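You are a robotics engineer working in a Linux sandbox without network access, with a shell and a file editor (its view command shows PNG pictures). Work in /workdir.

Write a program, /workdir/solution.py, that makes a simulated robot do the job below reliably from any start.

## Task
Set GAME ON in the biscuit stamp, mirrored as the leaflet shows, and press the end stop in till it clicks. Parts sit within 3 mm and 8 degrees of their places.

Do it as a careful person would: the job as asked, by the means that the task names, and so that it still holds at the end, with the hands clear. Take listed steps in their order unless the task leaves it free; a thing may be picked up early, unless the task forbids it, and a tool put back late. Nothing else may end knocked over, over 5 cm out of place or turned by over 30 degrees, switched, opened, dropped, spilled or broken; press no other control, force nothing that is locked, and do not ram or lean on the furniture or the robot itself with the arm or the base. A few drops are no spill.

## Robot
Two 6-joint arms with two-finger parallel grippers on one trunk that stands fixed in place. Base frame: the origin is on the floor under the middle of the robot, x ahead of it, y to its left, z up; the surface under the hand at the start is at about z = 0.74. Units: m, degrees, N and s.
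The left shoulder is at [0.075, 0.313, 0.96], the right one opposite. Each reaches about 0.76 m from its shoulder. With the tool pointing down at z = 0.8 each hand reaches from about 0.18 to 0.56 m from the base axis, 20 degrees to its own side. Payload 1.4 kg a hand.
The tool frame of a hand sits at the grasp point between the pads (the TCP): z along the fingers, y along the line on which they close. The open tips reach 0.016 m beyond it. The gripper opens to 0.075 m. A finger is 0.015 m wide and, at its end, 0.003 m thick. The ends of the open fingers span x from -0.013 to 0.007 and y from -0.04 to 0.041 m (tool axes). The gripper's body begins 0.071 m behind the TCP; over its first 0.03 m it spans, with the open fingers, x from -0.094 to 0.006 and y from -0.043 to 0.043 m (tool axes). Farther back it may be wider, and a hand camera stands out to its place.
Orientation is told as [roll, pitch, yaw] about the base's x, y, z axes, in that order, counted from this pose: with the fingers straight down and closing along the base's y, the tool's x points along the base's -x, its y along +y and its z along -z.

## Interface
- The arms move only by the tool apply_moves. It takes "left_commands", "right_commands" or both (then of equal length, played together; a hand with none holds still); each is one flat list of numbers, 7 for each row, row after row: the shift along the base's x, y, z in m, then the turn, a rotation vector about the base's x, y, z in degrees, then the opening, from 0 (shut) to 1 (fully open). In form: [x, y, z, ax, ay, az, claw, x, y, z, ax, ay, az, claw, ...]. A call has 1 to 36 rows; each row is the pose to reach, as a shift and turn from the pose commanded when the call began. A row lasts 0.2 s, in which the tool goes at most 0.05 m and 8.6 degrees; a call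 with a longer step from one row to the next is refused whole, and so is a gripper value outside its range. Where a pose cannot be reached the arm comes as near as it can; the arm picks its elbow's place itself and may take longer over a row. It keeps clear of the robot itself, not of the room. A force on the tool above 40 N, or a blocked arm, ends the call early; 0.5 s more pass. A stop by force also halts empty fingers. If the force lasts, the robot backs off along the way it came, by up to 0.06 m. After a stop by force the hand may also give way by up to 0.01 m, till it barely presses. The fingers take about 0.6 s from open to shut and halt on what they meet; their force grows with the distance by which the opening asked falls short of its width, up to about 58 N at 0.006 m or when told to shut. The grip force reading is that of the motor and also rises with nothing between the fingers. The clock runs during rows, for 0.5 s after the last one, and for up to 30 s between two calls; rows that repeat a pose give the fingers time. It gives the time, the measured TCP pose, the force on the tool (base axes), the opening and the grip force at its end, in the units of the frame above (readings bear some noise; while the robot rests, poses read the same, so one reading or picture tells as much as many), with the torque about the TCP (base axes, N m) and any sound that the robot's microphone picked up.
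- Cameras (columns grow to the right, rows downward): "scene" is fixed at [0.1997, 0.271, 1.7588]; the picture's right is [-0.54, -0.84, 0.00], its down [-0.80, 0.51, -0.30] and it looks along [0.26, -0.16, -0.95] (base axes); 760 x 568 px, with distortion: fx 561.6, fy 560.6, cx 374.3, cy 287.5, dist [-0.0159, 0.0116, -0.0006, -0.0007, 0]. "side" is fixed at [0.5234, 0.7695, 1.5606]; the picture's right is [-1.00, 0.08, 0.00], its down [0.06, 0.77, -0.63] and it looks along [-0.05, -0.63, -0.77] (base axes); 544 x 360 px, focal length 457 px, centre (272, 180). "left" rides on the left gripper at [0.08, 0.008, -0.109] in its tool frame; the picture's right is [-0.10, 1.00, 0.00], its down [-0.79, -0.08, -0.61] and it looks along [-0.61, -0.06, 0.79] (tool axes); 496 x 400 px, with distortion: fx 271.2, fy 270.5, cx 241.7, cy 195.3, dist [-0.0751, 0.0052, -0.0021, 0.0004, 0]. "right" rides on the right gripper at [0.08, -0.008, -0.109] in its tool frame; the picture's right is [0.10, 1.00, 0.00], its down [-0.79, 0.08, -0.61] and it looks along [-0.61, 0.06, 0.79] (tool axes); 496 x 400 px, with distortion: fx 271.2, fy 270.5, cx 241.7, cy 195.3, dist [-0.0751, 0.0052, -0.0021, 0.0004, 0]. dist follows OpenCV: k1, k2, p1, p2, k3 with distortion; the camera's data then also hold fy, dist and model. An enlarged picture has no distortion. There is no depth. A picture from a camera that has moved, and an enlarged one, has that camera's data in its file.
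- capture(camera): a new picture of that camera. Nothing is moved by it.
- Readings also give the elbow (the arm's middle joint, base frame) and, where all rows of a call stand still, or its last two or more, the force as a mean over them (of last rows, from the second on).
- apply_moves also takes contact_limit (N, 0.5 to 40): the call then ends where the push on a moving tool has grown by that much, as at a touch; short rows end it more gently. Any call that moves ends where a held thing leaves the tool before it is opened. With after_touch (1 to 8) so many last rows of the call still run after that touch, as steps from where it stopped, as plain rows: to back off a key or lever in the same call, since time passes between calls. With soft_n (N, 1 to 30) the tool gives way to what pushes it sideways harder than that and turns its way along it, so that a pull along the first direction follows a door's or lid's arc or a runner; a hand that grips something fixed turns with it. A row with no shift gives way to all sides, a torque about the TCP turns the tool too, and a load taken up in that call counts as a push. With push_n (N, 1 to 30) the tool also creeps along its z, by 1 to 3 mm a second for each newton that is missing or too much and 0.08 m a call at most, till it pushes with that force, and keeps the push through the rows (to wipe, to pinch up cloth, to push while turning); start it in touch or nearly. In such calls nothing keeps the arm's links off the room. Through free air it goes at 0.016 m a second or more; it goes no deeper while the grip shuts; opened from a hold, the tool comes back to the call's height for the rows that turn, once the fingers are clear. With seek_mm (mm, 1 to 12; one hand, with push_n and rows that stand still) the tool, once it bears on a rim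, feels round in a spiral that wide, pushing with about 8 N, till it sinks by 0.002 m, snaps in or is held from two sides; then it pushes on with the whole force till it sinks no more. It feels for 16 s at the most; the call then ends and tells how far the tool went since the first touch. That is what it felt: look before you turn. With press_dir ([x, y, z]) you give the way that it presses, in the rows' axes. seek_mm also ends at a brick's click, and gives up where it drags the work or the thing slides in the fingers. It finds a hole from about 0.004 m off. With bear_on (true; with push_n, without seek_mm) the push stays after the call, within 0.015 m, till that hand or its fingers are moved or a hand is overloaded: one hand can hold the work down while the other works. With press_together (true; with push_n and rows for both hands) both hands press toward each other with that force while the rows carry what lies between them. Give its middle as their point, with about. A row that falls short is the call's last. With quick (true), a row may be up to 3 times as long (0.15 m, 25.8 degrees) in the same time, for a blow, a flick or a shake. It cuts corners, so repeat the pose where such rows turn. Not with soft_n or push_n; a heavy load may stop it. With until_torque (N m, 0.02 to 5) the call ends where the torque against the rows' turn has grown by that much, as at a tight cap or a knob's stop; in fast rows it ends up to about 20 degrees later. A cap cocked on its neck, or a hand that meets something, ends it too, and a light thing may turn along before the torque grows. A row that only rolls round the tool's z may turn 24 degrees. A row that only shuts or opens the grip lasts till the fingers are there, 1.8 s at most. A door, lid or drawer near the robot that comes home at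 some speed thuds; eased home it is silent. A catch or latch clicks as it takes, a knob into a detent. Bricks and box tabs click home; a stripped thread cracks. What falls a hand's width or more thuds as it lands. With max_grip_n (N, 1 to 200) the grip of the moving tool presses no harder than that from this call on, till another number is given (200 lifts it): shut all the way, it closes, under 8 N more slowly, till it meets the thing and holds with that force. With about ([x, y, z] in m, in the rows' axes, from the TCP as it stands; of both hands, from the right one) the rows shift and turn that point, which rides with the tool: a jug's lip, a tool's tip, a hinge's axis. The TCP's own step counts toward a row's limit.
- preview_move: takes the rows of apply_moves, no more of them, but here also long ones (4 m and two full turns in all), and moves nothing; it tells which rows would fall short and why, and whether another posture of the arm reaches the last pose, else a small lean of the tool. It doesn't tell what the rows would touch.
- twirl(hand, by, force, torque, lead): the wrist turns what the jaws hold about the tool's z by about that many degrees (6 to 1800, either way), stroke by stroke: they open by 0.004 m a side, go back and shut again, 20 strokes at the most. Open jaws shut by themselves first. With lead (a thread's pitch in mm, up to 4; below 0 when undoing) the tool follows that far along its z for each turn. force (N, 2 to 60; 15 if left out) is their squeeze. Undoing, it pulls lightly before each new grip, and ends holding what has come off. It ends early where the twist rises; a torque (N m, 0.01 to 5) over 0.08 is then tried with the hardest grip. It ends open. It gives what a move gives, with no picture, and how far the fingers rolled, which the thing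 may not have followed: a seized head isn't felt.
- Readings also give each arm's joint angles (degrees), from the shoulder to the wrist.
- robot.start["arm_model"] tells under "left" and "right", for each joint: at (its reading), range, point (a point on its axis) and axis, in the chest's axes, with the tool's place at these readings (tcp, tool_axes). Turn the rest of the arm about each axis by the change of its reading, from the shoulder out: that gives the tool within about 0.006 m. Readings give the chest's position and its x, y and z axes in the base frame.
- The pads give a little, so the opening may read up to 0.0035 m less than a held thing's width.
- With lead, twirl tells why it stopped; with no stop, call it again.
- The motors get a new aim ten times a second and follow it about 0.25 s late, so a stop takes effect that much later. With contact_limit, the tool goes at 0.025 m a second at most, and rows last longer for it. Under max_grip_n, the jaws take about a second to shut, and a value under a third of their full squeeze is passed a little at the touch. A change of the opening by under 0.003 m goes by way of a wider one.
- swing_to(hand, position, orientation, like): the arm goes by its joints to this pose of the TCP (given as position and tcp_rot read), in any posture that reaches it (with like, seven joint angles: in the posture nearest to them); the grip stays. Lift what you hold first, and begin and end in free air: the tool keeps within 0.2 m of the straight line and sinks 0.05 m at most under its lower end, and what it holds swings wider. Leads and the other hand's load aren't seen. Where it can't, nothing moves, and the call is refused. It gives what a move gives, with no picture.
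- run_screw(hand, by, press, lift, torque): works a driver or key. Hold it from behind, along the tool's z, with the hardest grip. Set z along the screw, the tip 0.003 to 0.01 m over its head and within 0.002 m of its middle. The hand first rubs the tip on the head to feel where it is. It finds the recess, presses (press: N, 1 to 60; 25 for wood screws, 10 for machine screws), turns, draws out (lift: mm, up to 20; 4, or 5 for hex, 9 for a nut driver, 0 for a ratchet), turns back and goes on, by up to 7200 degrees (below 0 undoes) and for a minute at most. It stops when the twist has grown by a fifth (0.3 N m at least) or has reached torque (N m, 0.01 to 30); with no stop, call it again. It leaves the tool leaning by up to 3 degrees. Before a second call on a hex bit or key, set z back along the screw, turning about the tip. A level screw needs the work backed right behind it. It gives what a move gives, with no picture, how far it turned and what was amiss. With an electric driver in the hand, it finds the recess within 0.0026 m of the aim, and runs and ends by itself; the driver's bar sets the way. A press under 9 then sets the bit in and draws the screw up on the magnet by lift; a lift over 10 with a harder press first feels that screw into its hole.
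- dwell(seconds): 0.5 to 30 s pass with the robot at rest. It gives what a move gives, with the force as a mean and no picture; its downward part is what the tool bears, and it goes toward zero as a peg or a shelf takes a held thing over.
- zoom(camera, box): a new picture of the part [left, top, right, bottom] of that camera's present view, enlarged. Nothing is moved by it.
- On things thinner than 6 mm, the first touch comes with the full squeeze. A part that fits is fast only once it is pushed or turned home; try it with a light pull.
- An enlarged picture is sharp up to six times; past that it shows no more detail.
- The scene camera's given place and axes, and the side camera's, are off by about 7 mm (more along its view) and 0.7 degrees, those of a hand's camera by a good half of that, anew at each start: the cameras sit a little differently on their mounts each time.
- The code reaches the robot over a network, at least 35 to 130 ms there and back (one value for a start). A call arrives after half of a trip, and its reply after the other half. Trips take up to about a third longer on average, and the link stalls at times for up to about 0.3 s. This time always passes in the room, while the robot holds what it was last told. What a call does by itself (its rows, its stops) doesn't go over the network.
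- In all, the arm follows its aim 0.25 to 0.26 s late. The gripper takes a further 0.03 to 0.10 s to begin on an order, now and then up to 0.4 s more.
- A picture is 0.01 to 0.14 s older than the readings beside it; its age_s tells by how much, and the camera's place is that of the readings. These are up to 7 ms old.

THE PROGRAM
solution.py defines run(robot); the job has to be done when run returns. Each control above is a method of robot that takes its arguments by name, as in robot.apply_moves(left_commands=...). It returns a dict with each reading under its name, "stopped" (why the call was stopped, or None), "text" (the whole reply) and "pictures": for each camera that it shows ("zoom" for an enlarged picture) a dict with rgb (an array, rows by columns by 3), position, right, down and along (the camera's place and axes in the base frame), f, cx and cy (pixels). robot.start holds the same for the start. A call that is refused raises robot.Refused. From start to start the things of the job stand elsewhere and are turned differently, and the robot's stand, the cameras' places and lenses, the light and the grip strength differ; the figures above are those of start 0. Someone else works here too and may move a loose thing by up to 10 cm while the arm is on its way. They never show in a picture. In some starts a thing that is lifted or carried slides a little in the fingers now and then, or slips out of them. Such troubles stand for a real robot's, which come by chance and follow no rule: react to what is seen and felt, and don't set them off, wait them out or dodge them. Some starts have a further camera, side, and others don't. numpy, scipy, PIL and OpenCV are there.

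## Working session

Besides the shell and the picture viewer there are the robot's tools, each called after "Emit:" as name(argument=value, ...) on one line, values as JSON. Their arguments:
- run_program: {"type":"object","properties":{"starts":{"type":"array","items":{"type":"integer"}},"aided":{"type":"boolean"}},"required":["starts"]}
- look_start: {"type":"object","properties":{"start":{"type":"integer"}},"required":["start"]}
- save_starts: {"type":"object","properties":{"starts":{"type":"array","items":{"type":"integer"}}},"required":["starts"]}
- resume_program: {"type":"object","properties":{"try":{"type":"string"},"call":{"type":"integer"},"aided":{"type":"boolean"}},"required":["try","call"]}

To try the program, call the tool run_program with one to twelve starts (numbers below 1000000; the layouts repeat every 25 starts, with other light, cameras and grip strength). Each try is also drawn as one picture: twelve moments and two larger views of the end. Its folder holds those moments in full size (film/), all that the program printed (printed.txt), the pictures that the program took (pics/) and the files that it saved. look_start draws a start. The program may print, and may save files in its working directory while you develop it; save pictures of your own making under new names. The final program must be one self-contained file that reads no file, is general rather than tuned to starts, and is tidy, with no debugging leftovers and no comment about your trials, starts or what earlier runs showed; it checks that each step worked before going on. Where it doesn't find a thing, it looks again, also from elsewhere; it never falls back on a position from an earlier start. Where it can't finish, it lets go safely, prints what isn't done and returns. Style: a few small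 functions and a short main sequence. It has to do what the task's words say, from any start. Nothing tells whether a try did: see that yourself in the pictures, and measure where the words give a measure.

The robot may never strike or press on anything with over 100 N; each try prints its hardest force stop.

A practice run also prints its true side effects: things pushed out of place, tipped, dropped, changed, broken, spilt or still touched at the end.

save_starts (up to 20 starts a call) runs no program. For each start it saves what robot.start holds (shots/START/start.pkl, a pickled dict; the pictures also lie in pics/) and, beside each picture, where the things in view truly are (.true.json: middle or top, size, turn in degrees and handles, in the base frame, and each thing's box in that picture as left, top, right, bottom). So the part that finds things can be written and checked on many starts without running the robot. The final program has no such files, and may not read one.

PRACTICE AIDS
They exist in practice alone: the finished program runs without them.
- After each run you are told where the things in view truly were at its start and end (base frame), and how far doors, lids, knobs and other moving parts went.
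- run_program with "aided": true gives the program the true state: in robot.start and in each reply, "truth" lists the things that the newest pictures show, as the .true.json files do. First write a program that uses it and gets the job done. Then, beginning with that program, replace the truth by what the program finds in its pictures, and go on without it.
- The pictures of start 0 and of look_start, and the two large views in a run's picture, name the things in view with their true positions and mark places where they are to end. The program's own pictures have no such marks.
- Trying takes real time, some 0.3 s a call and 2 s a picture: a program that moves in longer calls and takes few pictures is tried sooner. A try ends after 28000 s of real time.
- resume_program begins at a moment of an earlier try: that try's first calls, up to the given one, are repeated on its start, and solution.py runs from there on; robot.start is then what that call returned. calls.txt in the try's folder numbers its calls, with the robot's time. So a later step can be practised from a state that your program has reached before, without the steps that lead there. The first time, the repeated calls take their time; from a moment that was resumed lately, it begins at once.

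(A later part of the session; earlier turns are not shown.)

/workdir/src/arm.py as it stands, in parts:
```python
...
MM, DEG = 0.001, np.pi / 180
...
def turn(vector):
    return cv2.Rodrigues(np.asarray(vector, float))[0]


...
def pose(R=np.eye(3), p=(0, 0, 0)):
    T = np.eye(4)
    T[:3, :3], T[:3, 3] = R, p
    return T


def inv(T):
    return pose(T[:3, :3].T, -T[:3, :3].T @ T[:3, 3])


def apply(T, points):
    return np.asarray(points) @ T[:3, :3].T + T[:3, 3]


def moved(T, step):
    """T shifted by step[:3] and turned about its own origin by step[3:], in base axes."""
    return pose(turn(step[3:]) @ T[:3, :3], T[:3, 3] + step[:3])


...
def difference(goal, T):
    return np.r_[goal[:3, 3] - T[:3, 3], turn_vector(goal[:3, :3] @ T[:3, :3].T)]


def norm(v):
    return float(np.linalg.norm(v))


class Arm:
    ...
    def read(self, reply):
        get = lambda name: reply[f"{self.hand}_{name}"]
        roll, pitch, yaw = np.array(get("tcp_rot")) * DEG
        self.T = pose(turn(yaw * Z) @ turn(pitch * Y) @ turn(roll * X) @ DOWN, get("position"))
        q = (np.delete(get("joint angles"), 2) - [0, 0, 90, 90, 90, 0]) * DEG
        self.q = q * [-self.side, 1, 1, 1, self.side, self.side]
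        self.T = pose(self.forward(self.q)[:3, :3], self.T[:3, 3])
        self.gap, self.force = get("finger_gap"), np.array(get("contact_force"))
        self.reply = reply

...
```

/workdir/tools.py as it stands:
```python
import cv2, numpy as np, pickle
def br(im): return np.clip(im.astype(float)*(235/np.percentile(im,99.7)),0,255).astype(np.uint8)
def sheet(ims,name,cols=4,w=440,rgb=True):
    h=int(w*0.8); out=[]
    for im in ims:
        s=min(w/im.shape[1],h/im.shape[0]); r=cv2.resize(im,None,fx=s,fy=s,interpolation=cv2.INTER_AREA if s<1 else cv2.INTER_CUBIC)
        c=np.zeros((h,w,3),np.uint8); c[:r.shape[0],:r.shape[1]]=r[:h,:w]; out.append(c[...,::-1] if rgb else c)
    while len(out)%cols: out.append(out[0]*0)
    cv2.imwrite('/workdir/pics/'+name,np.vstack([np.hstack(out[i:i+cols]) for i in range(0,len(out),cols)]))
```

```bash
cd /workdir; cat > src/vis.py <<'EOF'


# ---------------------------------------------------------------- shapes (in mm)

class Part:
    """A convex piece of one paint."""

    def __init__(self, corners, paint):
        hull = ConvexHull(np.array(corners, float) * MM)
        self.corners, self.paint = hull.points[hull.vertices], paint
        self.planes = np.unique(hull.equations.round(7), axis=0)
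        self.edges = [hull.points[np.delete(facet, k)] for i, facet in enumerate(hull.simplices)
                      for k, other in enumerate(hull.neighbors[i])
                      if other > i and hull.equations[i, :3] @ hull.equations[other, :3] < 0.99]

    def hit(self, origin, rays):
        """Distances along the rays to this piece (inf at a miss) and the normals there."""
        slope = rays @ self.planes[:, :3].T
        reach = -(self.planes[:, :3] @ origin + self.planes[:, 3]) / np.where(slope == 0, 1e-12, slope)
        entry = np.where(slope < 0, reach, -np.inf)
        near, far = entry.max(1), np.where(slope >= 0, reach, np.inf).min(1)
        return np.where((near <= far) & (near > 0), near, np.inf), self.planes[entry.argmax(1), :3]


def box(xs, ys, zs, paint, bevel=0.0):
    corners = np.array(list(itertools.product(xs, ys, zs)), float)
    inward = np.sign(corners.mean(0) - corners) * bevel
    return Part(np.vstack([corners + inward * (1 - axis) for axis in (X, Y, Z)]), paint)


def prism(outline, span, axis, paint):
    return Part([np.insert(np.array(corner, float), axis, end) for corner in outline for end in span], paint)


D = dict(fx=9.5, fz=3.0, fc=1.2, by=11.0, bz=18.0, bb=0.5, px=2.6, py=2.6, lz=21.0, bx=10.0, fy=15.0,
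         sx=12.0, sy=15.0, sfz=7.0, sbx=12.0, sby=9.0, sb=1.0, sz=18.0,
         L=89.0, l=84.0, W=20.5, w=15.5, lip=11.5, bay=57.7, z0=12.0, z1=16.0, z2=23.0, z3=32.0, ch=2.0, lz0=20.0,
         t0=2.0, t1=6.0, tx=-3.0, tx1=-21.0, t2=2.0, t3=2.0)

GLYPHS = {"N": "10001 11001 11001 10101 10011 10011 10001", "O": "01110 10001 10001 10001 10001 10001 01110",
          "E": "11111 10000 10000 11110 10000 10000 11111", "M": "10001 11011 10101 10101 10001 10001 10001",
          "A": "01110 10001 10001 11111 10001 10001 10001", "G": "01110 10001 10000 10111 10001 10001 01111"}


def tile_shape(name):
    d = D
    if name == "stop":
        return [box((-d['sx'], d['sx']), (-d['sy'], d['sy']), (0, d['sfz']), name, d['sb']),
                box((-d['sbx'], d['sbx']), (-d['sby'], d['sby']), (d['sfz'] - 2, d['sz']), name, d['sb'])]
    foot = [(a * x, b * y) for a in (-1, 1) for b in (-1, 1) for x, y in ((d['fx'], d['fy'] - d['fc']), (d['fx'] - d['fc'], d['fy']))]
    parts = [prism(foot, (0, d['fz']), 2, name), box((-d['bx'], d['bx']), (-d['by'], d['by']), (d['fz'], d['bz']), name, d['bb'])]
    for row, dots in enumerate(GLYPHS.get(name, "").split()):
        for run in re.finditer("1+", dots):
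            parts.append(box((2.5 - np.array(run.span())) * d['px'], (np.array([3.5, 2.5]) - row) * d['py'], (d['bz'], d['lz']), "letter"))
    return parts


def stamp_shape():
    d = D
    L, l, W, w, lip, bay, z0, z1, z2, z3, ch = (d[k] for k in "L l W w lip bay z0 z1 z2 z3 ch".split())
    parts = [box((-100, 100), (-26, 26), (0, z0), "wood", 1.5), box((-L, L), (-W, W), (z0, z1), "white"),
             prism([(l, z1), (L, z1), (L, z2), (l + ch, z2), (l, z2 - ch)], (-W, W), 1, "white")]
    for s in (-1, 1):
        parts += [box((-l, bay), (s * w, s * W), (z1, z2), "white"),
                  prism([(s * w, z1), (s * W, z1), (s * W, z2), (s * (w + ch), z2), (s * w, z2 - ch)], (bay, l), 0, "white"),
                  prism([(-l, s * w), (bay, s * w), (bay, s * (lip + 1.5)), (bay - 4, s * lip), (-l, s * lip)], (d['lz0'], z2), 2, "white")]
    return parts + [box((-L, -l), (-W, W), (z1, z3), "white")]


def finger_shape(gap):
    d = D
    corners = np.array([(6, 0, 16), (6, d['t0'], 16), (d['tx'], 0, 16), (d['tx'], d['t2'], 16),
                        (6, 0, -4), (6, d['t1'], -4), (d['tx1'], 0, -4), (d['tx1'], d['t3'], -4)])
    return [Part((corners + gap / MM / 2 * Y) * (1, s, 1), "finger") for s in (-1, 1)]


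# ---------------------------------------------------------------- pictures

HUES = {"N": (0.32, -0.55), "O": (-0.5, -0.45), "E": (-0.7, 0.85), "M": (0.75, -0.25), "A": (0.72, 1.2),
        "G": (1.1, 0.3), "stop": (0.22, 1.45), "teal": (-0.9, 0.05), "wood": (0.48, 0.5),
        "table": (0.18, 0.39), "white": (0.0, 0.06)}


def hue(rgb):
    logs = np.log(np.maximum(rgb, 0) + 6)
    return logs[..., :2] - logs[..., 1:]


def ramp(value, low, high):
    return np.clip((value - low) / (high - low), 0, 1)


class View:
    """A picture without distortion, and the place of its camera."""

    def __init__(self, picture, T=None):
        self.rgb, self.f, self.centre = picture["rgb"], picture["f"], np.array([picture["cx"], picture["cy"]]) - 0.5
        self.T = pose(np.array([picture[k] for k in ("right", "down", "along")]).T, picture["position"]) if T is None else T
        if "dist" in picture:
            lens = lambda fy: np.array([[self.f, 0, self.centre[0]], [0, fy, self.centre[1]], [0, 0, 1]])
            self.rgb = cv2.undistort(self.rgb, lens(picture["fy"]), np.array(picture["dist"], float), None, lens(self.f))
        self.rgb = cv2.GaussianBlur(self.rgb.astype(np.float32), (0, 0), 0.6)
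        sample = self.rgb[::4, ::4].reshape(-1, 3)
        table = sample[np.linalg.norm(hue(sample) - HUES["table"], axis=1) < 0.16]
        plenty = len(table) > 0.1 * len(sample)
        self.cast = np.median(hue(table), axis=0) - HUES["table"] if plenty else np.zeros(2)
        self.light = np.percentile(sample.mean(1), 60) * 0.85 if not plenty else np.median(table.mean(1))

    def project(self, points):
        p = apply(inv(self.T), points)
        return self.centre + self.f * p[..., :2] / np.maximum(p[..., 2:], 1e-3)

    def rays(self, pixels):
        flat = (np.asarray(pixels) - self.centre) / self.f
        return np.concatenate([flat, np.ones_like(flat[..., :1])], -1) @ self.T[:3, :3].T

    def on_level(self, points, height):
        """Where these points seem to lie on a level plane."""
        eye = self.T[:3, 3]
        return eye + (points - eye) * (height - eye[2]) / (points[..., 2:] - eye[2])

    def sample(self, pixels):
        pixels = pixels.astype(np.float32)
        return cv2.remap(self.rgb, pixels[..., 0], pixels[..., 1], cv2.INTER_LINEAR, borderValue=(np.nan,) * 3)

    def likeness(self, rgb, paint):
        """From 0 to 1, how much these colours look like a paint."""
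        shade, tint = rgb.mean(-1) / self.light, hue(rgb) - self.cast
        if paint in ("blank", "finger"):
            return np.nan_to_num(ramp(shade, 0.68, 0.48) * ramp(np.linalg.norm(tint - (0.05, 0.1), axis=-1), 0.5, 0.35))
        paint = "white" if paint == "letter" else paint
        away = {name: np.linalg.norm(tint - value, axis=-1) for name, value in HUES.items()}
        lead = away.pop(paint) - np.min(list(away.values()), axis=0)
        bright = ramp(shade, 0.45, 0.7) if paint == "white" else 1
        return np.nan_to_num(ramp(lead, 0.08, -0.08) * bright)


# ---------------------------------------------------------------- fitting shapes to pictures

def search(view, parts, T, radius, yaws, grain):
    """The best match of a shape near T, by its painted areas as seen on a level plane."""
    corners = np.vstack([part.corners for part in parts])
    size, level = np.linalg.norm(corners[:, :2], axis=1).max(), T[2, 3] + 0.7 * corners[:, 2].max()
    slant = norm((view.T[:3, 3] - T[:3, 3])[:2]) / (view.T[2, 3] - level)
    half, slack = int((size + 0.006 + 0.016 * min(slant, 3)) / grain), int(radius / grain)
    steps = np.arange(-half - slack, half + slack + 1) * grain
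    grid = np.stack([*np.meshgrid(T[0, 3] + steps, T[1, 3] + steps), np.full((len(steps),) * 2, level)], -1)
    rgb = view.sample(view.project(grid))
    paints = list(dict.fromkeys(part.paint for part in parts))
    masks = [view.likeness(rgb, paint).astype(np.float32) for paint in paints]
    best = (-np.inf, T)
    for yaw in yaws:
        turned = moved(T, np.r_[0, 0, 0, yaw * Z])
        drawn = np.zeros((2 * half + 1,) * 2, np.uint8)
        for part in parts:
            flat = (view.on_level(apply(turned, part.corners), level) - T[:3, 3])[:, :2] / grain + half
            cv2.fillConvexPoly(drawn, cv2.convexHull((flat * 16).astype(np.int32)), paints.index(part.paint) + 1, shift=4)
        ring = cv2.distanceTransform((drawn == 0).astype(np.uint8), cv2.DIST_L2, 3) * grain < 0.002 + 0.08 * size
        score = 0
        for k, mask in enumerate(masks):
            inside = drawn == k + 1
            outside = (drawn > 0 if paints[k] == "letter" else ring) & ~inside
            weights = inside / max(inside.sum(), 1) - outside / max(outside.sum(), 1)
            score = score + cv2.matchTemplate(mask, weights.astype(np.float32), cv2.TM_CCORR) / len(masks)
        _, top, _, at = cv2.minMaxLoc(score)
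        if top > best[0]:
            best = (top, moved(turned, np.r_[(np.array(at) - slack) * grain, 0, 0, 0, 0]))
    return best


def visible_edges(view, parts, T, others):
    """Points on the shape's visible edges, the directions across them, and the paints on both sides."""
    spacing = max(0.7 * MM, 0.025 * np.abs(np.vstack([part.corners for part in parts])).max())
    points, along = [], []
    for a, b in (edge for part in parts if part.paint != "wood" for edge in part.edges):
        count = int(norm(b - a) / (spacing if norm(b - a) > 0.05 else 0.8 * MM))
        points += [a + (b - a) * (i + 0.5) / count for i in range(count)]
        along += [(b - a) / norm(b - a)] * count
    points, along = np.array(points), np.array(along)
    pixels = view.project(apply(T, points))
    across = (view.project(apply(T, points + along * MM)) - pixels)[:, ::-1] * (1, -1)
    across /= np.linalg.norm(across, axis=1)[:, None] + 1e-9
    depth = apply(inv(view.T) @ T, points)[:, 2]
    pieces = [(part, T) for part in parts] + [(part, at) for shape, at in others for part in shape]
    sides = []
    for sign in (-1, 1):
        rays = view.rays(pixels + sign * across * (0.1 * MM * view.f / depth)[:, None])
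        hits = [part.hit(apply(inv(at), view.T[:3, 3]), rays @ at[:3, :3]) for part, at in pieces]
        ranges, every = np.array([hit[0] for hit in hits]), np.arange(len(points))
        first = ranges.argmin(0)
        paint = np.array([part.paint if k < len(parts) else "other" for k, (part, _) in enumerate(pieces)])[first]
        sides.append((np.minimum(ranges[first, every], 9), np.where(ranges.min(0) < 9, paint, "none"),
                      np.array([hit[1] for hit in hits])[first, every, 2]))
    (range_a, paint_a, up_a), (range_b, paint_b, up_b) = sides
    inside = np.all((pixels > 3) & (pixels < np.array(view.rgb.shape[1::-1]) - 4), axis=1) & (depth > 0.02)
    seen = inside & (np.abs(np.minimum(range_a, range_b) - depth) < 0.5 * MM) & (paint_a != "other") & (paint_b != "other")
    main = next(part.paint for part in parts if part.paint != "wood")
    a, b = paint_a == main, paint_b == main
    inner = a & b & (main == "white") & ((np.abs(up_a - up_b) > 0.5) | (np.abs(range_a - range_b) > 2 * MM))
    top_a = np.where(np.abs(range_a - range_b) > 2 * MM, range_a < range_b, up_a > up_b)
    inner &= np.where(top_a, up_a, up_b) > 0.99
    keep, flip = seen & ((a != b) | inner), np.where(inner, ~top_a, b)
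    return points[keep], np.where(flip[:, None], -across, across)[keep], inner[keep], main


def edge_offsets(view, pixels, across, inner, paint, reach):
    """How far across each point the picture's edge lies, in pixels, and how clear it is."""
    steps = np.arange(-reach - 3, reach + 4)
    sideways = across[:, ::-1] * (1, -1)
    lines = pixels[:, None] + steps[:, None] * across[:, None]
    rgb = sum(view.sample(lines + k * sideways[:, None]) for k in (-1, 0, 1)) / 3
    like = view.likeness(rgb, paint)
    change = np.nan_to_num(rgb[:, 2:-4] - rgb[:, 4:-2]) / view.light
    gate = np.clip(like[:, :-6] - like[:, 6:], 0, 1)
    gate = np.where(inner[:, None], like[:, :-6] * (change.sum(2) > 0), gate)
    strength = np.linalg.norm(change, axis=2)
    peak = np.zeros_like(gate, bool)
    peak[:, 1:-1] = (strength[:, 1:-1] >= strength[:, :-2]) & (strength[:, 1:-1] > strength[:, 2:])
    score = peak * gate * np.minimum(strength, 0.5) * np.exp(-0.7 * (steps[3:-3] / reach) ** 2)
    k, every = np.clip(score.argmax(1), 1, 2 * reach - 1), np.arange(len(pixels))
    left, middle, right = (strength[every, k + i] for i in (-1, 0, 1))
    fraction = np.clip(0.5 * (right - left) / np.maximum(2 * middle - left - right, 1e-6), -0.5, 0.5)
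    return k - reach + fraction, ramp(score[every, k], 0.04, 0.15)


def fit(view, parts, T, doubt, others=(), reaches=(3, 2, 1.2, 0.8, 0.6, 0.6), prior=None):
    """Refines a pose by the shape's edges; doubt is its spread beforehand. Gives pose, share of edges met, spread."""
    prior, share = T if prior is None else prior, 0.0
    known = information = np.diag(1 / np.square(doubt)) if np.ndim(doubt) == 1 else np.linalg.inv(doubt)
    for reach in reaches:
        points, across, inner, paint = visible_edges(view, parts, T, others)
        if len(points) < 12:
            return T, 0.0, np.linalg.inv(known)
        scale = view.f / np.median(apply(inv(view.T) @ T, points)[:, 2]) * MM
        begin = view.project(apply(T, points))
        offset, clear = edge_offsets(view, begin, across, inner, paint, max(3, int(round(reach * scale))))
        measure = lambda at: np.sum((view.project(apply(at, points)) - begin) * across, axis=1)
        J = np.stack([measure(moved(T, step * 1e-5)) / 1e-5 for step in np.eye(6)], 1)
        floor = max(0.4, 0.12 * scale)
        for width in np.geomspace(max(reach * scale, 2 * floor), max(0.25 * reach * scale, floor), 6):
            miss = offset - measure(T)
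            weight = clear / (1 + (miss / width) ** 2) ** 2 / (4 * floor) ** 2
            information = known + J.T @ (J * weight[:, None])
            T = moved(T, np.linalg.solve(information, J.T @ (weight * miss) + known @ difference(prior, T)))
        miss = offset - measure(T)
        share = np.mean((np.abs(miss) < 3 * floor)[~inner] * (clear[~inner] > 0.2)) if (~inner).any() else 0.0
    fit.last = (points, across, begin + across * offset[:, None], clear, miss, scale)
    return T, share, np.linalg.inv(information)
EOF
sed -i '1,4c import itertools\nimport re\n\nimport cv2\nimport numpy as np\nfrom scipy.spatial import ConvexHull' src/arm.py; head -12 src/arm.py
cat >> tools.py <<'EOF'
def lib(*names):
    g={}
    exec(compile(''.join(open(f'/workdir/src/{n}.py').read() for n in names),'lib','exec'),g)
    return g
NAMES={'purple letter tile':'N','blue letter tile':'O','blank tile':'blank','green letter tile':'E','pink letter tile':'M','orange letter tile':'A','red letter tile':'G','end stop':'stop','biscuit stamp':'stamp'}
def overlay(g,view,items,crop=True,k=3):
    im=cv2.resize(br(view.rgb),None,fx=k,fy=k,interpolation=cv2.INTER_CUBIC); allp=[]
    for parts,T,others in items:
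        P,ac,inner,_=g['visible_edges'](view,parts,T,others)
        if not len(P): continue
        uv=(view.project(g['apply'](T,P))+.5)*k-.5; allp.append(uv)
        for (u,v),i in zip(uv,inner): cv2.circle(im,(int(round(u)),int(round(v))),2,(255,0,0) if i else (0,255,255),-1)
    if crop and allp:
        a=np.vstack(allp); lo=np.maximum(a.min(0)-40,0).astype(int); hi=(a.max(0)+40).astype(int); im=im[lo[1]:hi[1],lo[0]:hi[0]]
    return im
np.set_printoptions(precision=2,suppress=True,linewidth=220)
EOF
cat > t1.py <<'EOF'
from tools import *
import time
g=lib('arm','vis'); globals().update(g)
ims=[]; obs=[]
for s in (3,11,2):
    for t,c,p in pickle.load(open(f'runs/003_start{s}/zooms.pkl','rb')):
        n=NAMES.get(t['name'])
        if not n: continue
        v=View(p); parts=stamp_shape() if n=='stamp' else tile_shape(n)
        T0=pose(turn(t['yaw']*DEG*Z),[*t['centre'][:2],t['foot_top_z'][0]])
        t0=time.time()
        sc,T=search(v,parts,T0,0.03,np.arange(0,360,5 if n=='stamp' else 10)*DEG,(1.5 if n=='stamp' else 0.5)*MM)
        t1=time.time()
        T,sh,C=fit(v,parts,T,[.01,.01,.003,1*DEG,1*DEG,10*DEG])
        d=difference(T,T0); print(s,c,n,round(sc,2),round(sh,2),d[:3]/MM,d[3:]/DEG,round(t1-t0,2),round(time.time()-t1,2))
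        if sh>.5: obs.append((n,p,T))
        if s!=2 : ims.append(overlay(g,v,[(parts,T,())]))
sheet(ims,'a.png',5,380)
pickle.dump(obs,open('obs1.pkl','wb'))
EOF
python3 t1.py
```

```text
import itertools
import re

import cv2
import numpy as np
from scipy.spatial import ConvexHull

MM, DEG = 0.001, np.pi / 180
X, Y, Z = np.eye(3)
DOWN = np.diag([-1.0, 1.0, -1.0])


3 scene stamp 0.62 0.98 [-7.26 -1.16  0.44] [-0.12  1.2  -0.21] 1.22 0.25
3 side stamp 0.76 0.59 [ 5.92 -8.77  0.99] [-0.89 -0.46 -1.01] 1.34 0.22
3 scene N 0.79 0.63 [-5.35 -1.87  0.14] [ 0.05 -0.56  0.37] 0.14 0.16
3 scene O 0.74 0.54 [-6.9  -0.3  -0.13] [0.23 1.22 0.05] 0.12 0.15
3 scene blank 0.76 0.62 [-6.67 -0.98 -0.54] [ 0.02 -0.08  0.03] 0.04 0.06
3 scene E 0.81 0.56 [-5.64 -1.15 -0.51] [-0.06 -0.04  0.36] 0.1 0.11
3 scene M 0.78 0.67 [-6.84 -1.33  0.22] [-0.49  0.59  0.64] 0.12 0.17
3 scene A 0.54 0.46 [-5.32 -2.13  0.  ] [-0.54 -0.59  0.65] 0.12 0.15
3 scene G 0.59 0.4 [-7.62 -1.35  1.11] [-0.87 -0.2  -0.51] 0.12 0.14
3 scene stop 0.92 0.95 [-6.62 -0.95 -0.75] [0.02 0.36 0.3 ] 0.06 0.07
11 scene stamp 0.72 0.92 [ 10.65 -30.75   0.08] [-1.35 -0.58  0.46] 1.35 0.23
11 side stamp 0.48 0.84 [-3.02  3.38  0.34] [  -1.39    0.69 -179.98] 1.22 0.21
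11 scene N 0.53 0.53 [ 16.82 -33.39   1.9 ] [-0.45 -0.16  0.22] 1.3 0.16
11 scene O 0.81 0.47 [ 12.08 -22.69   1.28] [-0.09 -0.42  0.52] 0.94 0.15
11 scene blank 0.87 0.93 [  9.88 -22.28   2.85] [ 0.19 -0.22  0.31] 0.44 0.06
11 scene E 0.82 0.54 [ 12.78 -31.52   0.16] [-0.08 -0.1   1.19] 1.08 0.11
11 scene M 0.9 0.72 [ 10.14 -27.04  -0.21] [-0.29 -0.19  0.16] 0.99 0.17
11 scene A 0.88 0.45 [ 14.02 -25.59   0.15] [-0.13  0.16  0.96] 0.96 0.15
11 scene G 0.78 0.49 [ 10.43 -20.12   0.6 ] [-0.2  -0.27  0.29] 0.83 0.15
11 scene stop 0.79 0.89 [ 16.69 -31.75   0.87] [-0.09 -0.22  0.61] 0.63 0.07
2 scene stamp 0.56 0.71 [ 0.61 -0.01 -4.47] [0.28 0.66 0.32] 1.21 0.22
2 side stamp 0.79 0.83 [-2.35 -5.27  0.97] [-0.78 -0.36  0.16] 1.34 0.23
2 scene N 0.72 0.52 [-1.71  1.   -0.15] [-0.64  0.11  0.2 ] 0.81 0.17
2 scene O 0.7 0.6 [-2.28  1.4   0.23] [-0.48 -0.89 -0.84] 0.82 0.15
2 scene blank 0.88 0.63 [-2.61 -0.36 -0.34] [-0.12 -0.17 -0.09] 0.39 0.06
2 scene E 0.81 0.65 [-1.03  0.33  0.05] [-0.65 -0.83 -0.43] 0.8 0.11
2 scene M 0.75 0.55 [-3.29 -2.15 -0.37] [ 0.92 -0.58  0.7 ] 0.82 0.18
2 scene A 0.73 0.5 [-0.58  2.16 -0.57] [ 0.01 -0.74  0.27] 0.8 0.15
2 scene G 0.73 0.67 [-0.67 -2.21 -0.11] [-0.78 -0.52 -0.06] 0.12 0.14
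2 scene stop 0.85 0.53 [-0.6   2.37 -0.75] [ 0.34 -0.18 -0.35] 0.42 0.07
```

View /workdir/pics/a.png

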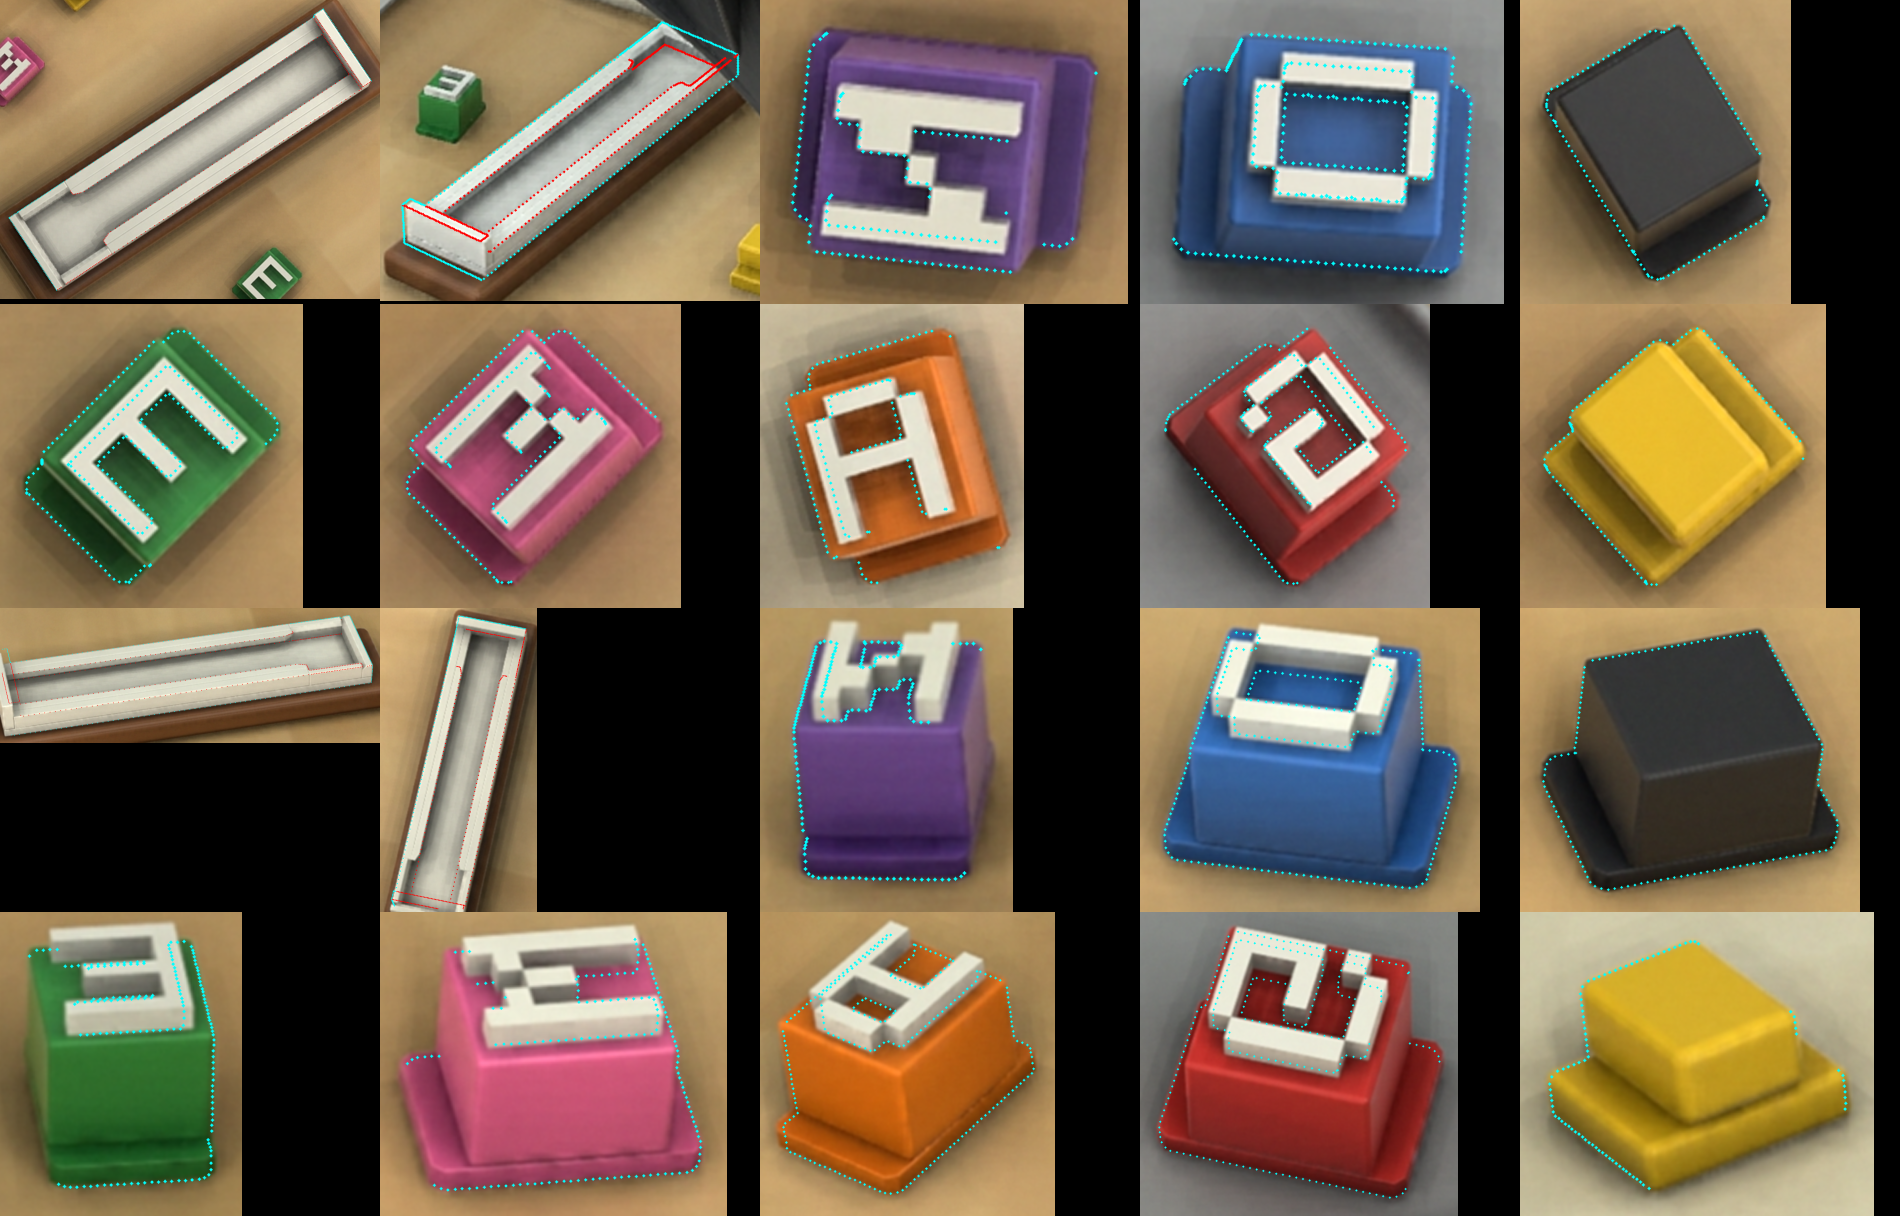

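```bash
cd /workdir; python3 - <<'EOF'
s=open('src/vis.py').read()
s=s.replace('''    sides = []
    for sign in (-1, 1):''','''    sides = []
    for sign in (-1, 0, 1):''')
s=s.replace("(range_a, paint_a, up_a), (range_b, paint_b, up_b) = sides","(range_a, paint_a, up_a), (nearest, _, _), (range_b, paint_b, up_b) = sides")
s=s.replace("(np.abs(np.minimum(range_a, range_b) - depth) < 0.5 * MM)","(nearest > depth - 0.02 * MM)")
s=s.replace("px=2.6","px=2.9").replace("(0.1 * MM * view.f / depth)","(0.03 * MM * view.f / depth)")
open('src/vis.py','w').write(s)
EOF
cat > t2.py <<'EOF'
from tools import *
g=lib('arm','vis'); globals().update(g)
obs=[]
shape=lambda n: stamp_shape() if n=='stamp' else tile_shape(n)
for s in (3,11,2):
    for t,c,p in pickle.load(open(f'runs/003_start{s}/zooms.pkl','rb')):
        n=NAMES.get(t['name'])
        if not n or c=='side': continue
        v=View(p); parts=shape(n)
        T0=pose(turn(t['yaw']*DEG*Z),[*t['centre'][:2],t['foot_top_z'][0]])
        sc,T=search(v,parts,T0,0.04,[0],(1.5 if n=='stamp' else 0.5)*MM)
        obs.append([n,v,T,[.01,.01,.003,.7*DEG,.7*DEG,10*DEG],()])
st,log=pickle.load(open('runs/006_start2/log.pkl','rb'))
tr={NAMES.get(t['name']):t for t in st['truth']}
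ims=[]
for l in log[:18]:
    v=View(l['pics'][1]); others=[(finger_shape(l['gap']),l['T'])]
    for n in (['stamp'] if l['tag'] in('stamp','small') else ['N','E'] if l['tag']=='fingers' else [NAMES[l['tag']]]):
        t=tr[n]; parts=shape(n)
        T0=pose(turn(t['yaw']*DEG*Z),[*t['centre'][:2],t['foot_top_z'][0]])
        v0=View(l['pics'][0])
        sc,T=search(v0,parts,T0,0.03,np.arange(-9,10,3)*DEG,(1.5 if n=='stamp' else 0.7)*MM)
        dbt=[.02,.02,.01,5*DEG,5*DEG,10*DEG]
        if n=='stamp': T,sh,C=fit(v0,parts,T,dbt,others,reaches=(8,6,4,3,2,1.5))
        T,sh,C=fit(v,parts,T,dbt,others)
        d=difference(T,T0); print(l['tag'],n,round(sc,2),round(sh,2),d[:3]/MM,d[3:]/DEG,np.sqrt(np.diag(C))/[MM,MM,MM,DEG,DEG,DEG])
        if l['tag']!='small': obs.append([n,v,T,dbt,others]); ims.append(overlay(g,v,[(parts,T,others)],k=2))
sheet(ims,'a.png',5,380)
def disp(parts,P,parts0):
    E0=np.array([e for p in parts0 for e in p.edges]); E=np.array([e for p in parts for e in p.edges])
    def near(E):
        a=E[:,0]; u=E[:,1]-a; Ln=np.linalg.norm(u,axis=1); u=u/Ln[:,None]
        t=np.clip(np.einsum('pek,ek->pe',P[:,None]-a,u),0,Ln); Q=a+t[...,None]*u
        return Q,np.linalg.norm(Q-P[:,None],axis=2)
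    Q,d=near(E); return Q[np.arange(len(P)),d.argmin(1)]
groups={'tile':'fx fz fc by bz bb px py bx'.split(),'stop':'sx sfz sbx sby sb sz'.split(),'stamp':'l W w lip bay z1 z2 z3 ch lz0'.split()}
for it in range(5):
  for gn,keys in groups.items():
    H=np.eye(len(keys))/1.0**2*3; b=np.zeros(len(keys)); rs=[]
    for o in obs:
        n,v,T,dbt,others=o
        if (n if n in('stop','stamp') else 'tile')!=gn: continue
        parts=shape(n); T,sh,C=fit(v,parts,T,dbt,others,reaches=(1.5,1,.7)); o[2]=T
        P,ac,tg,cl,miss,scale=fit.last
        m=lambda P,T:np.sum(v.project(apply(T,P))*ac,1)
        Jp=np.stack([(m(P,moved(T,s*1e-5))-m(P,T))/1e-5 for s in np.eye(6)],1); Jd=[]
        for k in keys:
            D[k]+=.01; Jd.append((m(disp(shape(n),P,parts),T)-m(P,T))/.01); D[k]-=.01
        Jd=np.array(Jd).T; fl=max(.5,.12*scale); w=cl/(1+(miss/fl/2)**2)**2/(3*fl)**2
        A=Jp.T@(Jp*w[:,None])+np.diag(1/np.square(dbt)); B=Jp.T@(Jd*w[:,None])
        H+=Jd.T@(Jd*w[:,None])-B.T@np.linalg.solve(A,B); b+=Jd.T@(w*miss)-B.T@np.linalg.solve(A,Jp.T@(w*miss)); rs.append((sh,np.median(abs(miss))/scale))
    dx=np.linalg.solve(H,b)
    for k,x in zip(keys,dx): D[k]+=x
    if it in(0,3,4): print(gn,np.mean(rs,0),' '.join(f'{k}={D[k]:.2f}({s:.2f})' for k,s in zip(keys,np.sqrt(np.diag(np.linalg.inv(H))))))
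EOF
python3 t2.py
```

```text
stamp stamp 0.38 0.64 [ 7.79 -1.66 -2.56] [-0.46  0.3  -0.51] [0.89 0.42 0.56 1.11 0.77 0.08]
stamp stamp 0.3 0.58 [12.35 -0.07 -1.86] [-0.6   0.44 -0.26] [0.76 0.34 0.54 0.89 0.68 0.1 ]
stamp stamp 0.21 1.0 [-0.84  2.09 -2.53] [-0.43  0.62 -0.23] [0.28 0.2  0.63 0.47 0.51 0.13]
stamp stamp 0.49 1.0 [-2.32 -2.91  0.16] [-2.47 -1.71 -0.46] [0.45 0.41 1.77 0.97 1.   0.13]
stamp stamp 0.63 0.95 [-1.7  -2.82 -1.93] [-1.08  0.53 -0.56] [0.93 0.92 1.15 0.76 0.42 0.21]
stamp stamp 0.56 0.96 [-0.88 -2.59 -5.  ] [-2.07  0.4  -0.36] [0.11 0.17 0.15 0.35 0.36 0.14]
stamp stamp 0.45 0.9 [-3.09 -1.13 -1.94] [-0.06  1.04  0.08] [0.13 0.22 0.36 0.45 0.29 0.1 ]
stamp stamp 0.6 0.99 [ 1.02 -2.7  -5.09] [-2.16  0.54 -0.46] [0.25 0.81 0.7  0.4  0.44 0.42]
small stamp 0.31 0.58 [11.63 -1.61 -2.06] [-0.56  0.3  -0.5 ] [0.75 0.31 0.42 0.85 0.6  0.09]
small stamp 0.32 0.41 [29.12 -3.29 -2.06] [-0.64  0.32 -0.58] [0.89 0.4  0.39 1.06 0.73 0.1 ]
small stamp 0.31 1.0 [-2.15 -1.37 -1.96] [-0.72  0.48 -0.56] [0.42 0.2  0.43 0.54 0.39 0.08]
small stamp 0.31 1.0 [-1.84 -1.32 -1.97] [-0.59  0.33 -0.43] [0.43 0.21 0.44 0.56 0.42 0.08]
small stamp 0.32 0.42 [29.07 -3.11 -2.02] [-0.69  0.4  -0.49] [0.88 0.38 0.36 1.03 0.64 0.09]
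small stamp 0.32 1.0 [-1.63 -1.22 -1.82] [-0.63  0.34 -0.41] [0.44 0.2  0.41 0.54 0.4  0.08]
green letter tile E 0.77 0.77 [ 2.95 -9.83  2.18] [-1.87  2.06  0.36] [0.54 0.17 0.57 0.58 0.64 0.65]
purple letter tile N 0.76 0.77 [ 1.07 -7.48  0.98] [-2.45  1.96  0.3 ] [0.54 0.16 0.82 0.53 0.69 0.58]
end stop stop 0.7 0.95 [ 1.14 -5.75 -1.17] [-1.06  1.3   1.03] [0.68 0.18 0.55 1.03 2.6  0.65]
fingers N 0.78 0.78 [-0.8  -8.85  0.15] [-1.49  3.85  1.53] [2.01 0.58 3.3  0.97 2.13 0.77]
fingers E 0.67 0.88 [-0.83 -8.67 -1.31] [-0.61  0.01  0.32] [5.17 1.8  8.17 3.3  2.78 1.93]
tile [0.7  0.12] fx=9.83(0.07) fz=2.81(0.18) fc=1.23(0.11) by=10.97(0.06) bz=17.92(0.07) bb=0.45(0.10) px=2.99(0.02) py=2.67(0.02) bx=9.98(0.07)
stop [0.95 0.05] sx=12.02(0.31) sfz=7.08(0.44) sbx=11.81(0.38) sby=8.88(0.11) sb=0.92(0.25) sz=18.00(0.39)
stamp [0.81 0.09] l=83.94(0.12) W=20.60(0.03) w=15.64(0.22) lip=11.52(0.03) bay=57.70(0.15) z1=15.55(0.21) z2=22.64(0.16) z3=31.39(0.36) ch=1.75(0.27) lz0=19.99(0.58)
tile [0.76 0.05] fx=9.99(0.05) fz=2.58(0.12) fc=1.19(0.07) by=10.96(0.04) bz=17.89(0.05) bb=0.51(0.06) px=3.01(0.01) py=2.71(0.01) bx=10.00(0.04)
stop [0.94 0.03] sx=12.22(0.29) sfz=7.06(0.42) sbx=11.73(0.34) sby=8.85(0.08) sb=0.91(0.21) sz=18.01(0.37)
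stamp [0.84 0.04] l=83.93(0.11) W=20.66(0.03) w=15.84(0.21) lip=11.54(0.03) bay=57.86(0.14) z1=15.10(0.17) z2=22.28(0.08) z3=30.38(0.40) ch=1.04(0.24) lz0=19.99(0.58)
tile [0.78 0.04] fx=9.99(0.05) fz=2.57(0.12) fc=1.18(0.07) by=10.96(0.04) bz=17.89(0.05) bb=0.52(0.06) px=3.01(0.01) py=2.71(0.01) bx=10.01(0.04)
stop [0.95 0.03] sx=12.27(0.30) sfz=7.06(0.42) sbx=11.76(0.34) sby=8.85(0.09) sb=0.90(0.21) sz=18.03(0.37)
stamp [0.85 0.04] l=83.96(0.11) W=20.66(0.03) w=15.90(0.21) lip=11.54(0.03) bay=57.86(0.14) z1=15.06(0.17) z2=22.28(0.09) z3=30.07(0.42) ch=0.95(0.24) lz0=19.98(0.58)
```

View /workdir/pics/a.png

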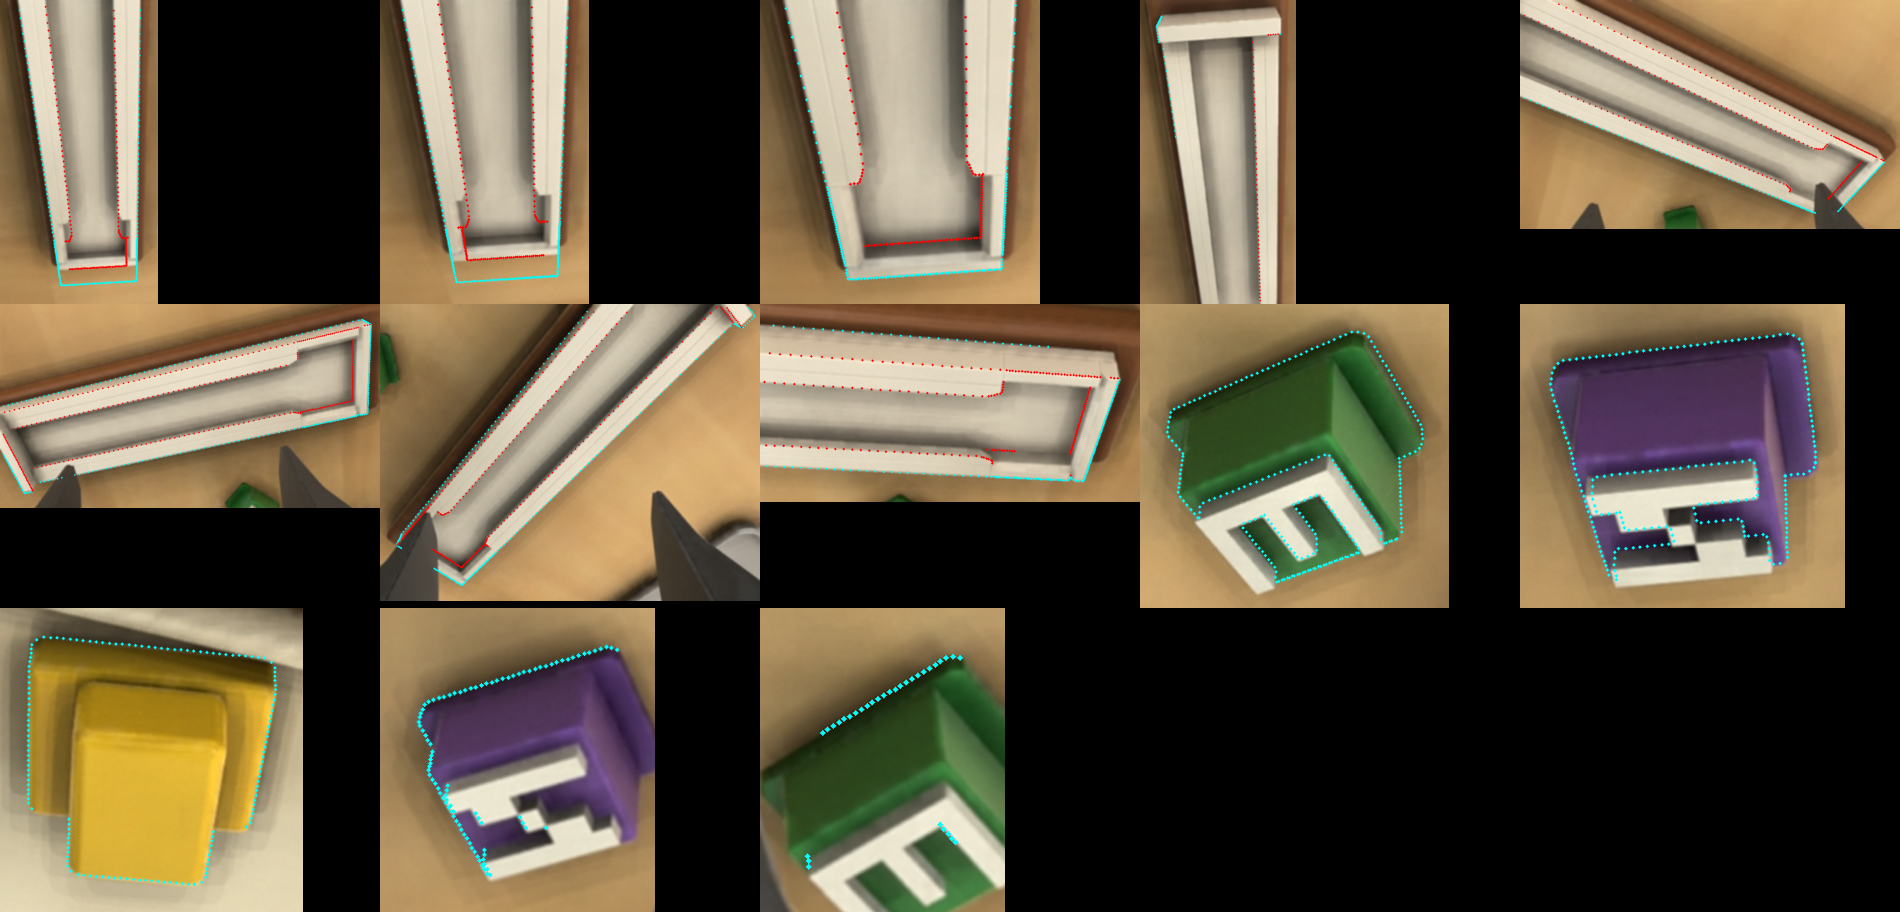

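```bash
cd /workdir; python3 - <<'EOF'
s=open('src/vis.py').read()
s=s.replace("fx=9.5, fz=3.0, fc=1.2, by=11.0, bz=18.0, bb=0.5, px=2.9, py=2.6","fx=10.0, fz=2.6, fc=1.2, by=11.0, bz=18.0, bb=0.5, px=3.0, py=2.71")
s=s.replace("W=20.5, w=15.5, lip=11.5, bay=57.7, z0=12.0, z1=16.0, z2=23.0, z3=32.0, ch=2.0, lz0=20.0","W=20.6, w=15.6, lip=11.55, bay=57.8, z0=14.0, z1=17.0, z2=24.2, z3=32.0, ch=2.0, lz0=21.5")
s=s.replace("tx=-3.0, tx1=-21.0","tx=-4.0, tx1=-25.0")
old=s[s.index("        score = 0\n"):s.index("        _, top, _, at")]
new='''        score = 0
        for k, mask in enumerate(masks):
            inside = drawn == k + 1
            outside = (drawn > 0 if paints[k] == "letter" else ring) & ~inside
            score = score + (mean_over(mask, inside) - mean_over(mask, outside)) / len(masks)
'''
s=s.replace(old,new)
s=s.replace('''    best = (-np.inf, T)
    for yaw''','''    shown = np.isfinite(rgb[..., 0]).astype(np.float32)

    def mean_over(mask, area):
        total = lambda image: cv2.matchTemplate(image, area.astype(np.float32), cv2.TM_CCORR)
        return total(mask) / np.maximum(area.sum() if shown.all() else total(shown), 0.4 * area.sum() + 1)

    best = (-np.inf, T)
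    for yaw''')
open('src/vis.py','w').write(s)
s=open('t2.py').read()
s=s.replace("'l W w lip bay z1 z2 z3 ch lz0'","'l W w lip bay z0 z2 ch lz0'").replace("sheet(ims,'a.png',5,380)\n","")
s=s.replace("print(l['tag'],n,","l['tag'] in ('stamp','small') and print(l['tag'],n,").replace("it in(0,3,4)","it==4")
s=s[:s.index("groups=")]+'''
ims=[]
for l in [log[0],log[4],log[17],log[18]]:
    v=View(l['pics'][1]); parts=finger_shape(l['gap'])
    dbt=[.004,.004,.004,.5*DEG,.5*DEG,.5*DEG]
    T,sh,C=fit(v,parts,l['T'],dbt,reaches=(6,4,3,2,1,.7))
    print('fingers',l['hand'],l['gap'],sh,(inv(l['T'])@T)[:3,3]/MM)
    ims.append(overlay(g,v,[(parts,T,())]))
for l in log[19:]:
    v=View(l['pics'][1]); parts=finger_shape(log[18]['gap'])
    sc,T=0,l['other']
    T,sh,C=fit(v,parts,T,[.01,.01,.005,2*DEG,2*DEG,2*DEG],reaches=(10,8,6,4,3,2,1,.7)); print(sh,difference(T,l['other'])[:3]/MM)
    ims.append(overlay(g,v,[(parts,T,())]))
sheet(ims,'a.png',3,600)
'''+s[s.index("groups="):]
open('t2.py','w').write(s)
EOF
python3 t2.py
```

```text
stamp stamp 0.48 1.0 [-3.26 -1.23 -4.49] [-0.55  0.41 -0.51] [0.54 0.28 0.59 0.7  0.56 0.07]
stamp stamp 0.48 1.0 [-0.18  0.37 -3.65] [-0.64  0.35 -0.26] [0.44 0.22 0.58 0.56 0.51 0.1 ]
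stamp stamp 0.47 1.0 [-0.25  2.05 -4.46] [-0.42  0.46 -0.22] [0.27 0.19 0.56 0.45 0.43 0.13]
stamp stamp 0.48 1.0 [-2.4  -2.76 -2.47] [-1.96 -0.95 -0.42] [0.52 0.46 1.77 1.07 1.06 0.13]
stamp stamp 0.62 0.95 [-1.25 -3.17 -3.78] [-0.99  0.49 -0.54] [0.78 0.83 1.04 0.67 0.38 0.19]
stamp stamp 0.55 0.98 [-1.14 -1.94 -5.59] [-0.99  0.51 -0.43] [0.09 0.16 0.13 0.31 0.32 0.13]
stamp stamp 0.46 0.93 [-3.22 -1.42 -3.19] [-0.87  0.81  0.01] [0.12 0.23 0.35 0.45 0.29 0.1 ]
stamp stamp 0.71 0.97 [ 0.2   0.26 -3.96] [-0.65  0.32 -0.32] [0.18 0.6  0.53 0.3  0.34 0.3 ]
small stamp 0.48 1.0 [-1.09 -1.12 -3.82] [-0.65  0.29 -0.5 ] [0.4  0.21 0.45 0.53 0.41 0.08]
small stamp 0.48 1.0 [-1.47 -2.   -3.72] [-0.75  0.34 -0.57] [0.4  0.21 0.43 0.52 0.39 0.08]
small stamp 0.48 1.0 [-1.45 -1.44 -3.87] [-0.71  0.38 -0.56] [0.4  0.21 0.43 0.52 0.37 0.08]
small stamp 0.48 1.0 [-1.09 -1.38 -3.84] [-0.58  0.28 -0.43] [0.41 0.2  0.43 0.52 0.39 0.08]
small stamp 0.48 1.0 [-1.37 -1.84 -3.64] [-0.75  0.42 -0.48] [0.41 0.2  0.39 0.51 0.34 0.07]
small stamp 0.48 1.0 [-0.9  -1.29 -3.68] [-0.66  0.28 -0.42] [0.42 0.2  0.4  0.51 0.37 0.07]
fingers left 0.075 0.5 [2.51 0.74 4.35]
fingers left 0.075 0.5271739130434783 [2.61 0.18 3.64]
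fingers right 0.0002 0.42063492063492064 [-4.48 -1.9  -2.89]
fingers right 0.0299 0.5095238095238095 [-1.36 -2.13 -3.1 ]
0.7801418439716312 [-6.46  7.78 -4.09]
0.4484848484848485 [-4.57  7.54 -2.56]
tile [0.75 0.05] fx=10.01(0.05) fz=2.60(0.12) fc=1.17(0.07) by=10.99(0.04) bz=17.91(0.05) bb=0.55(0.06) px=3.02(0.01) py=2.72(0.01) bx=10.04(0.04)
stop [0.95 0.03] sx=12.27(0.30) sfz=7.06(0.42) sbx=11.76(0.34) sby=8.85(0.09) sb=0.90(0.21) sz=18.03(0.37)
stamp [0.99 0.02] l=84.10(0.10) W=20.65(0.03) w=15.92(0.16) lip=11.54(0.03) bay=57.79(0.13) z0=14.11(0.14) z2=24.53(0.13) ch=1.36(0.20) lz0=21.48(0.58)
```

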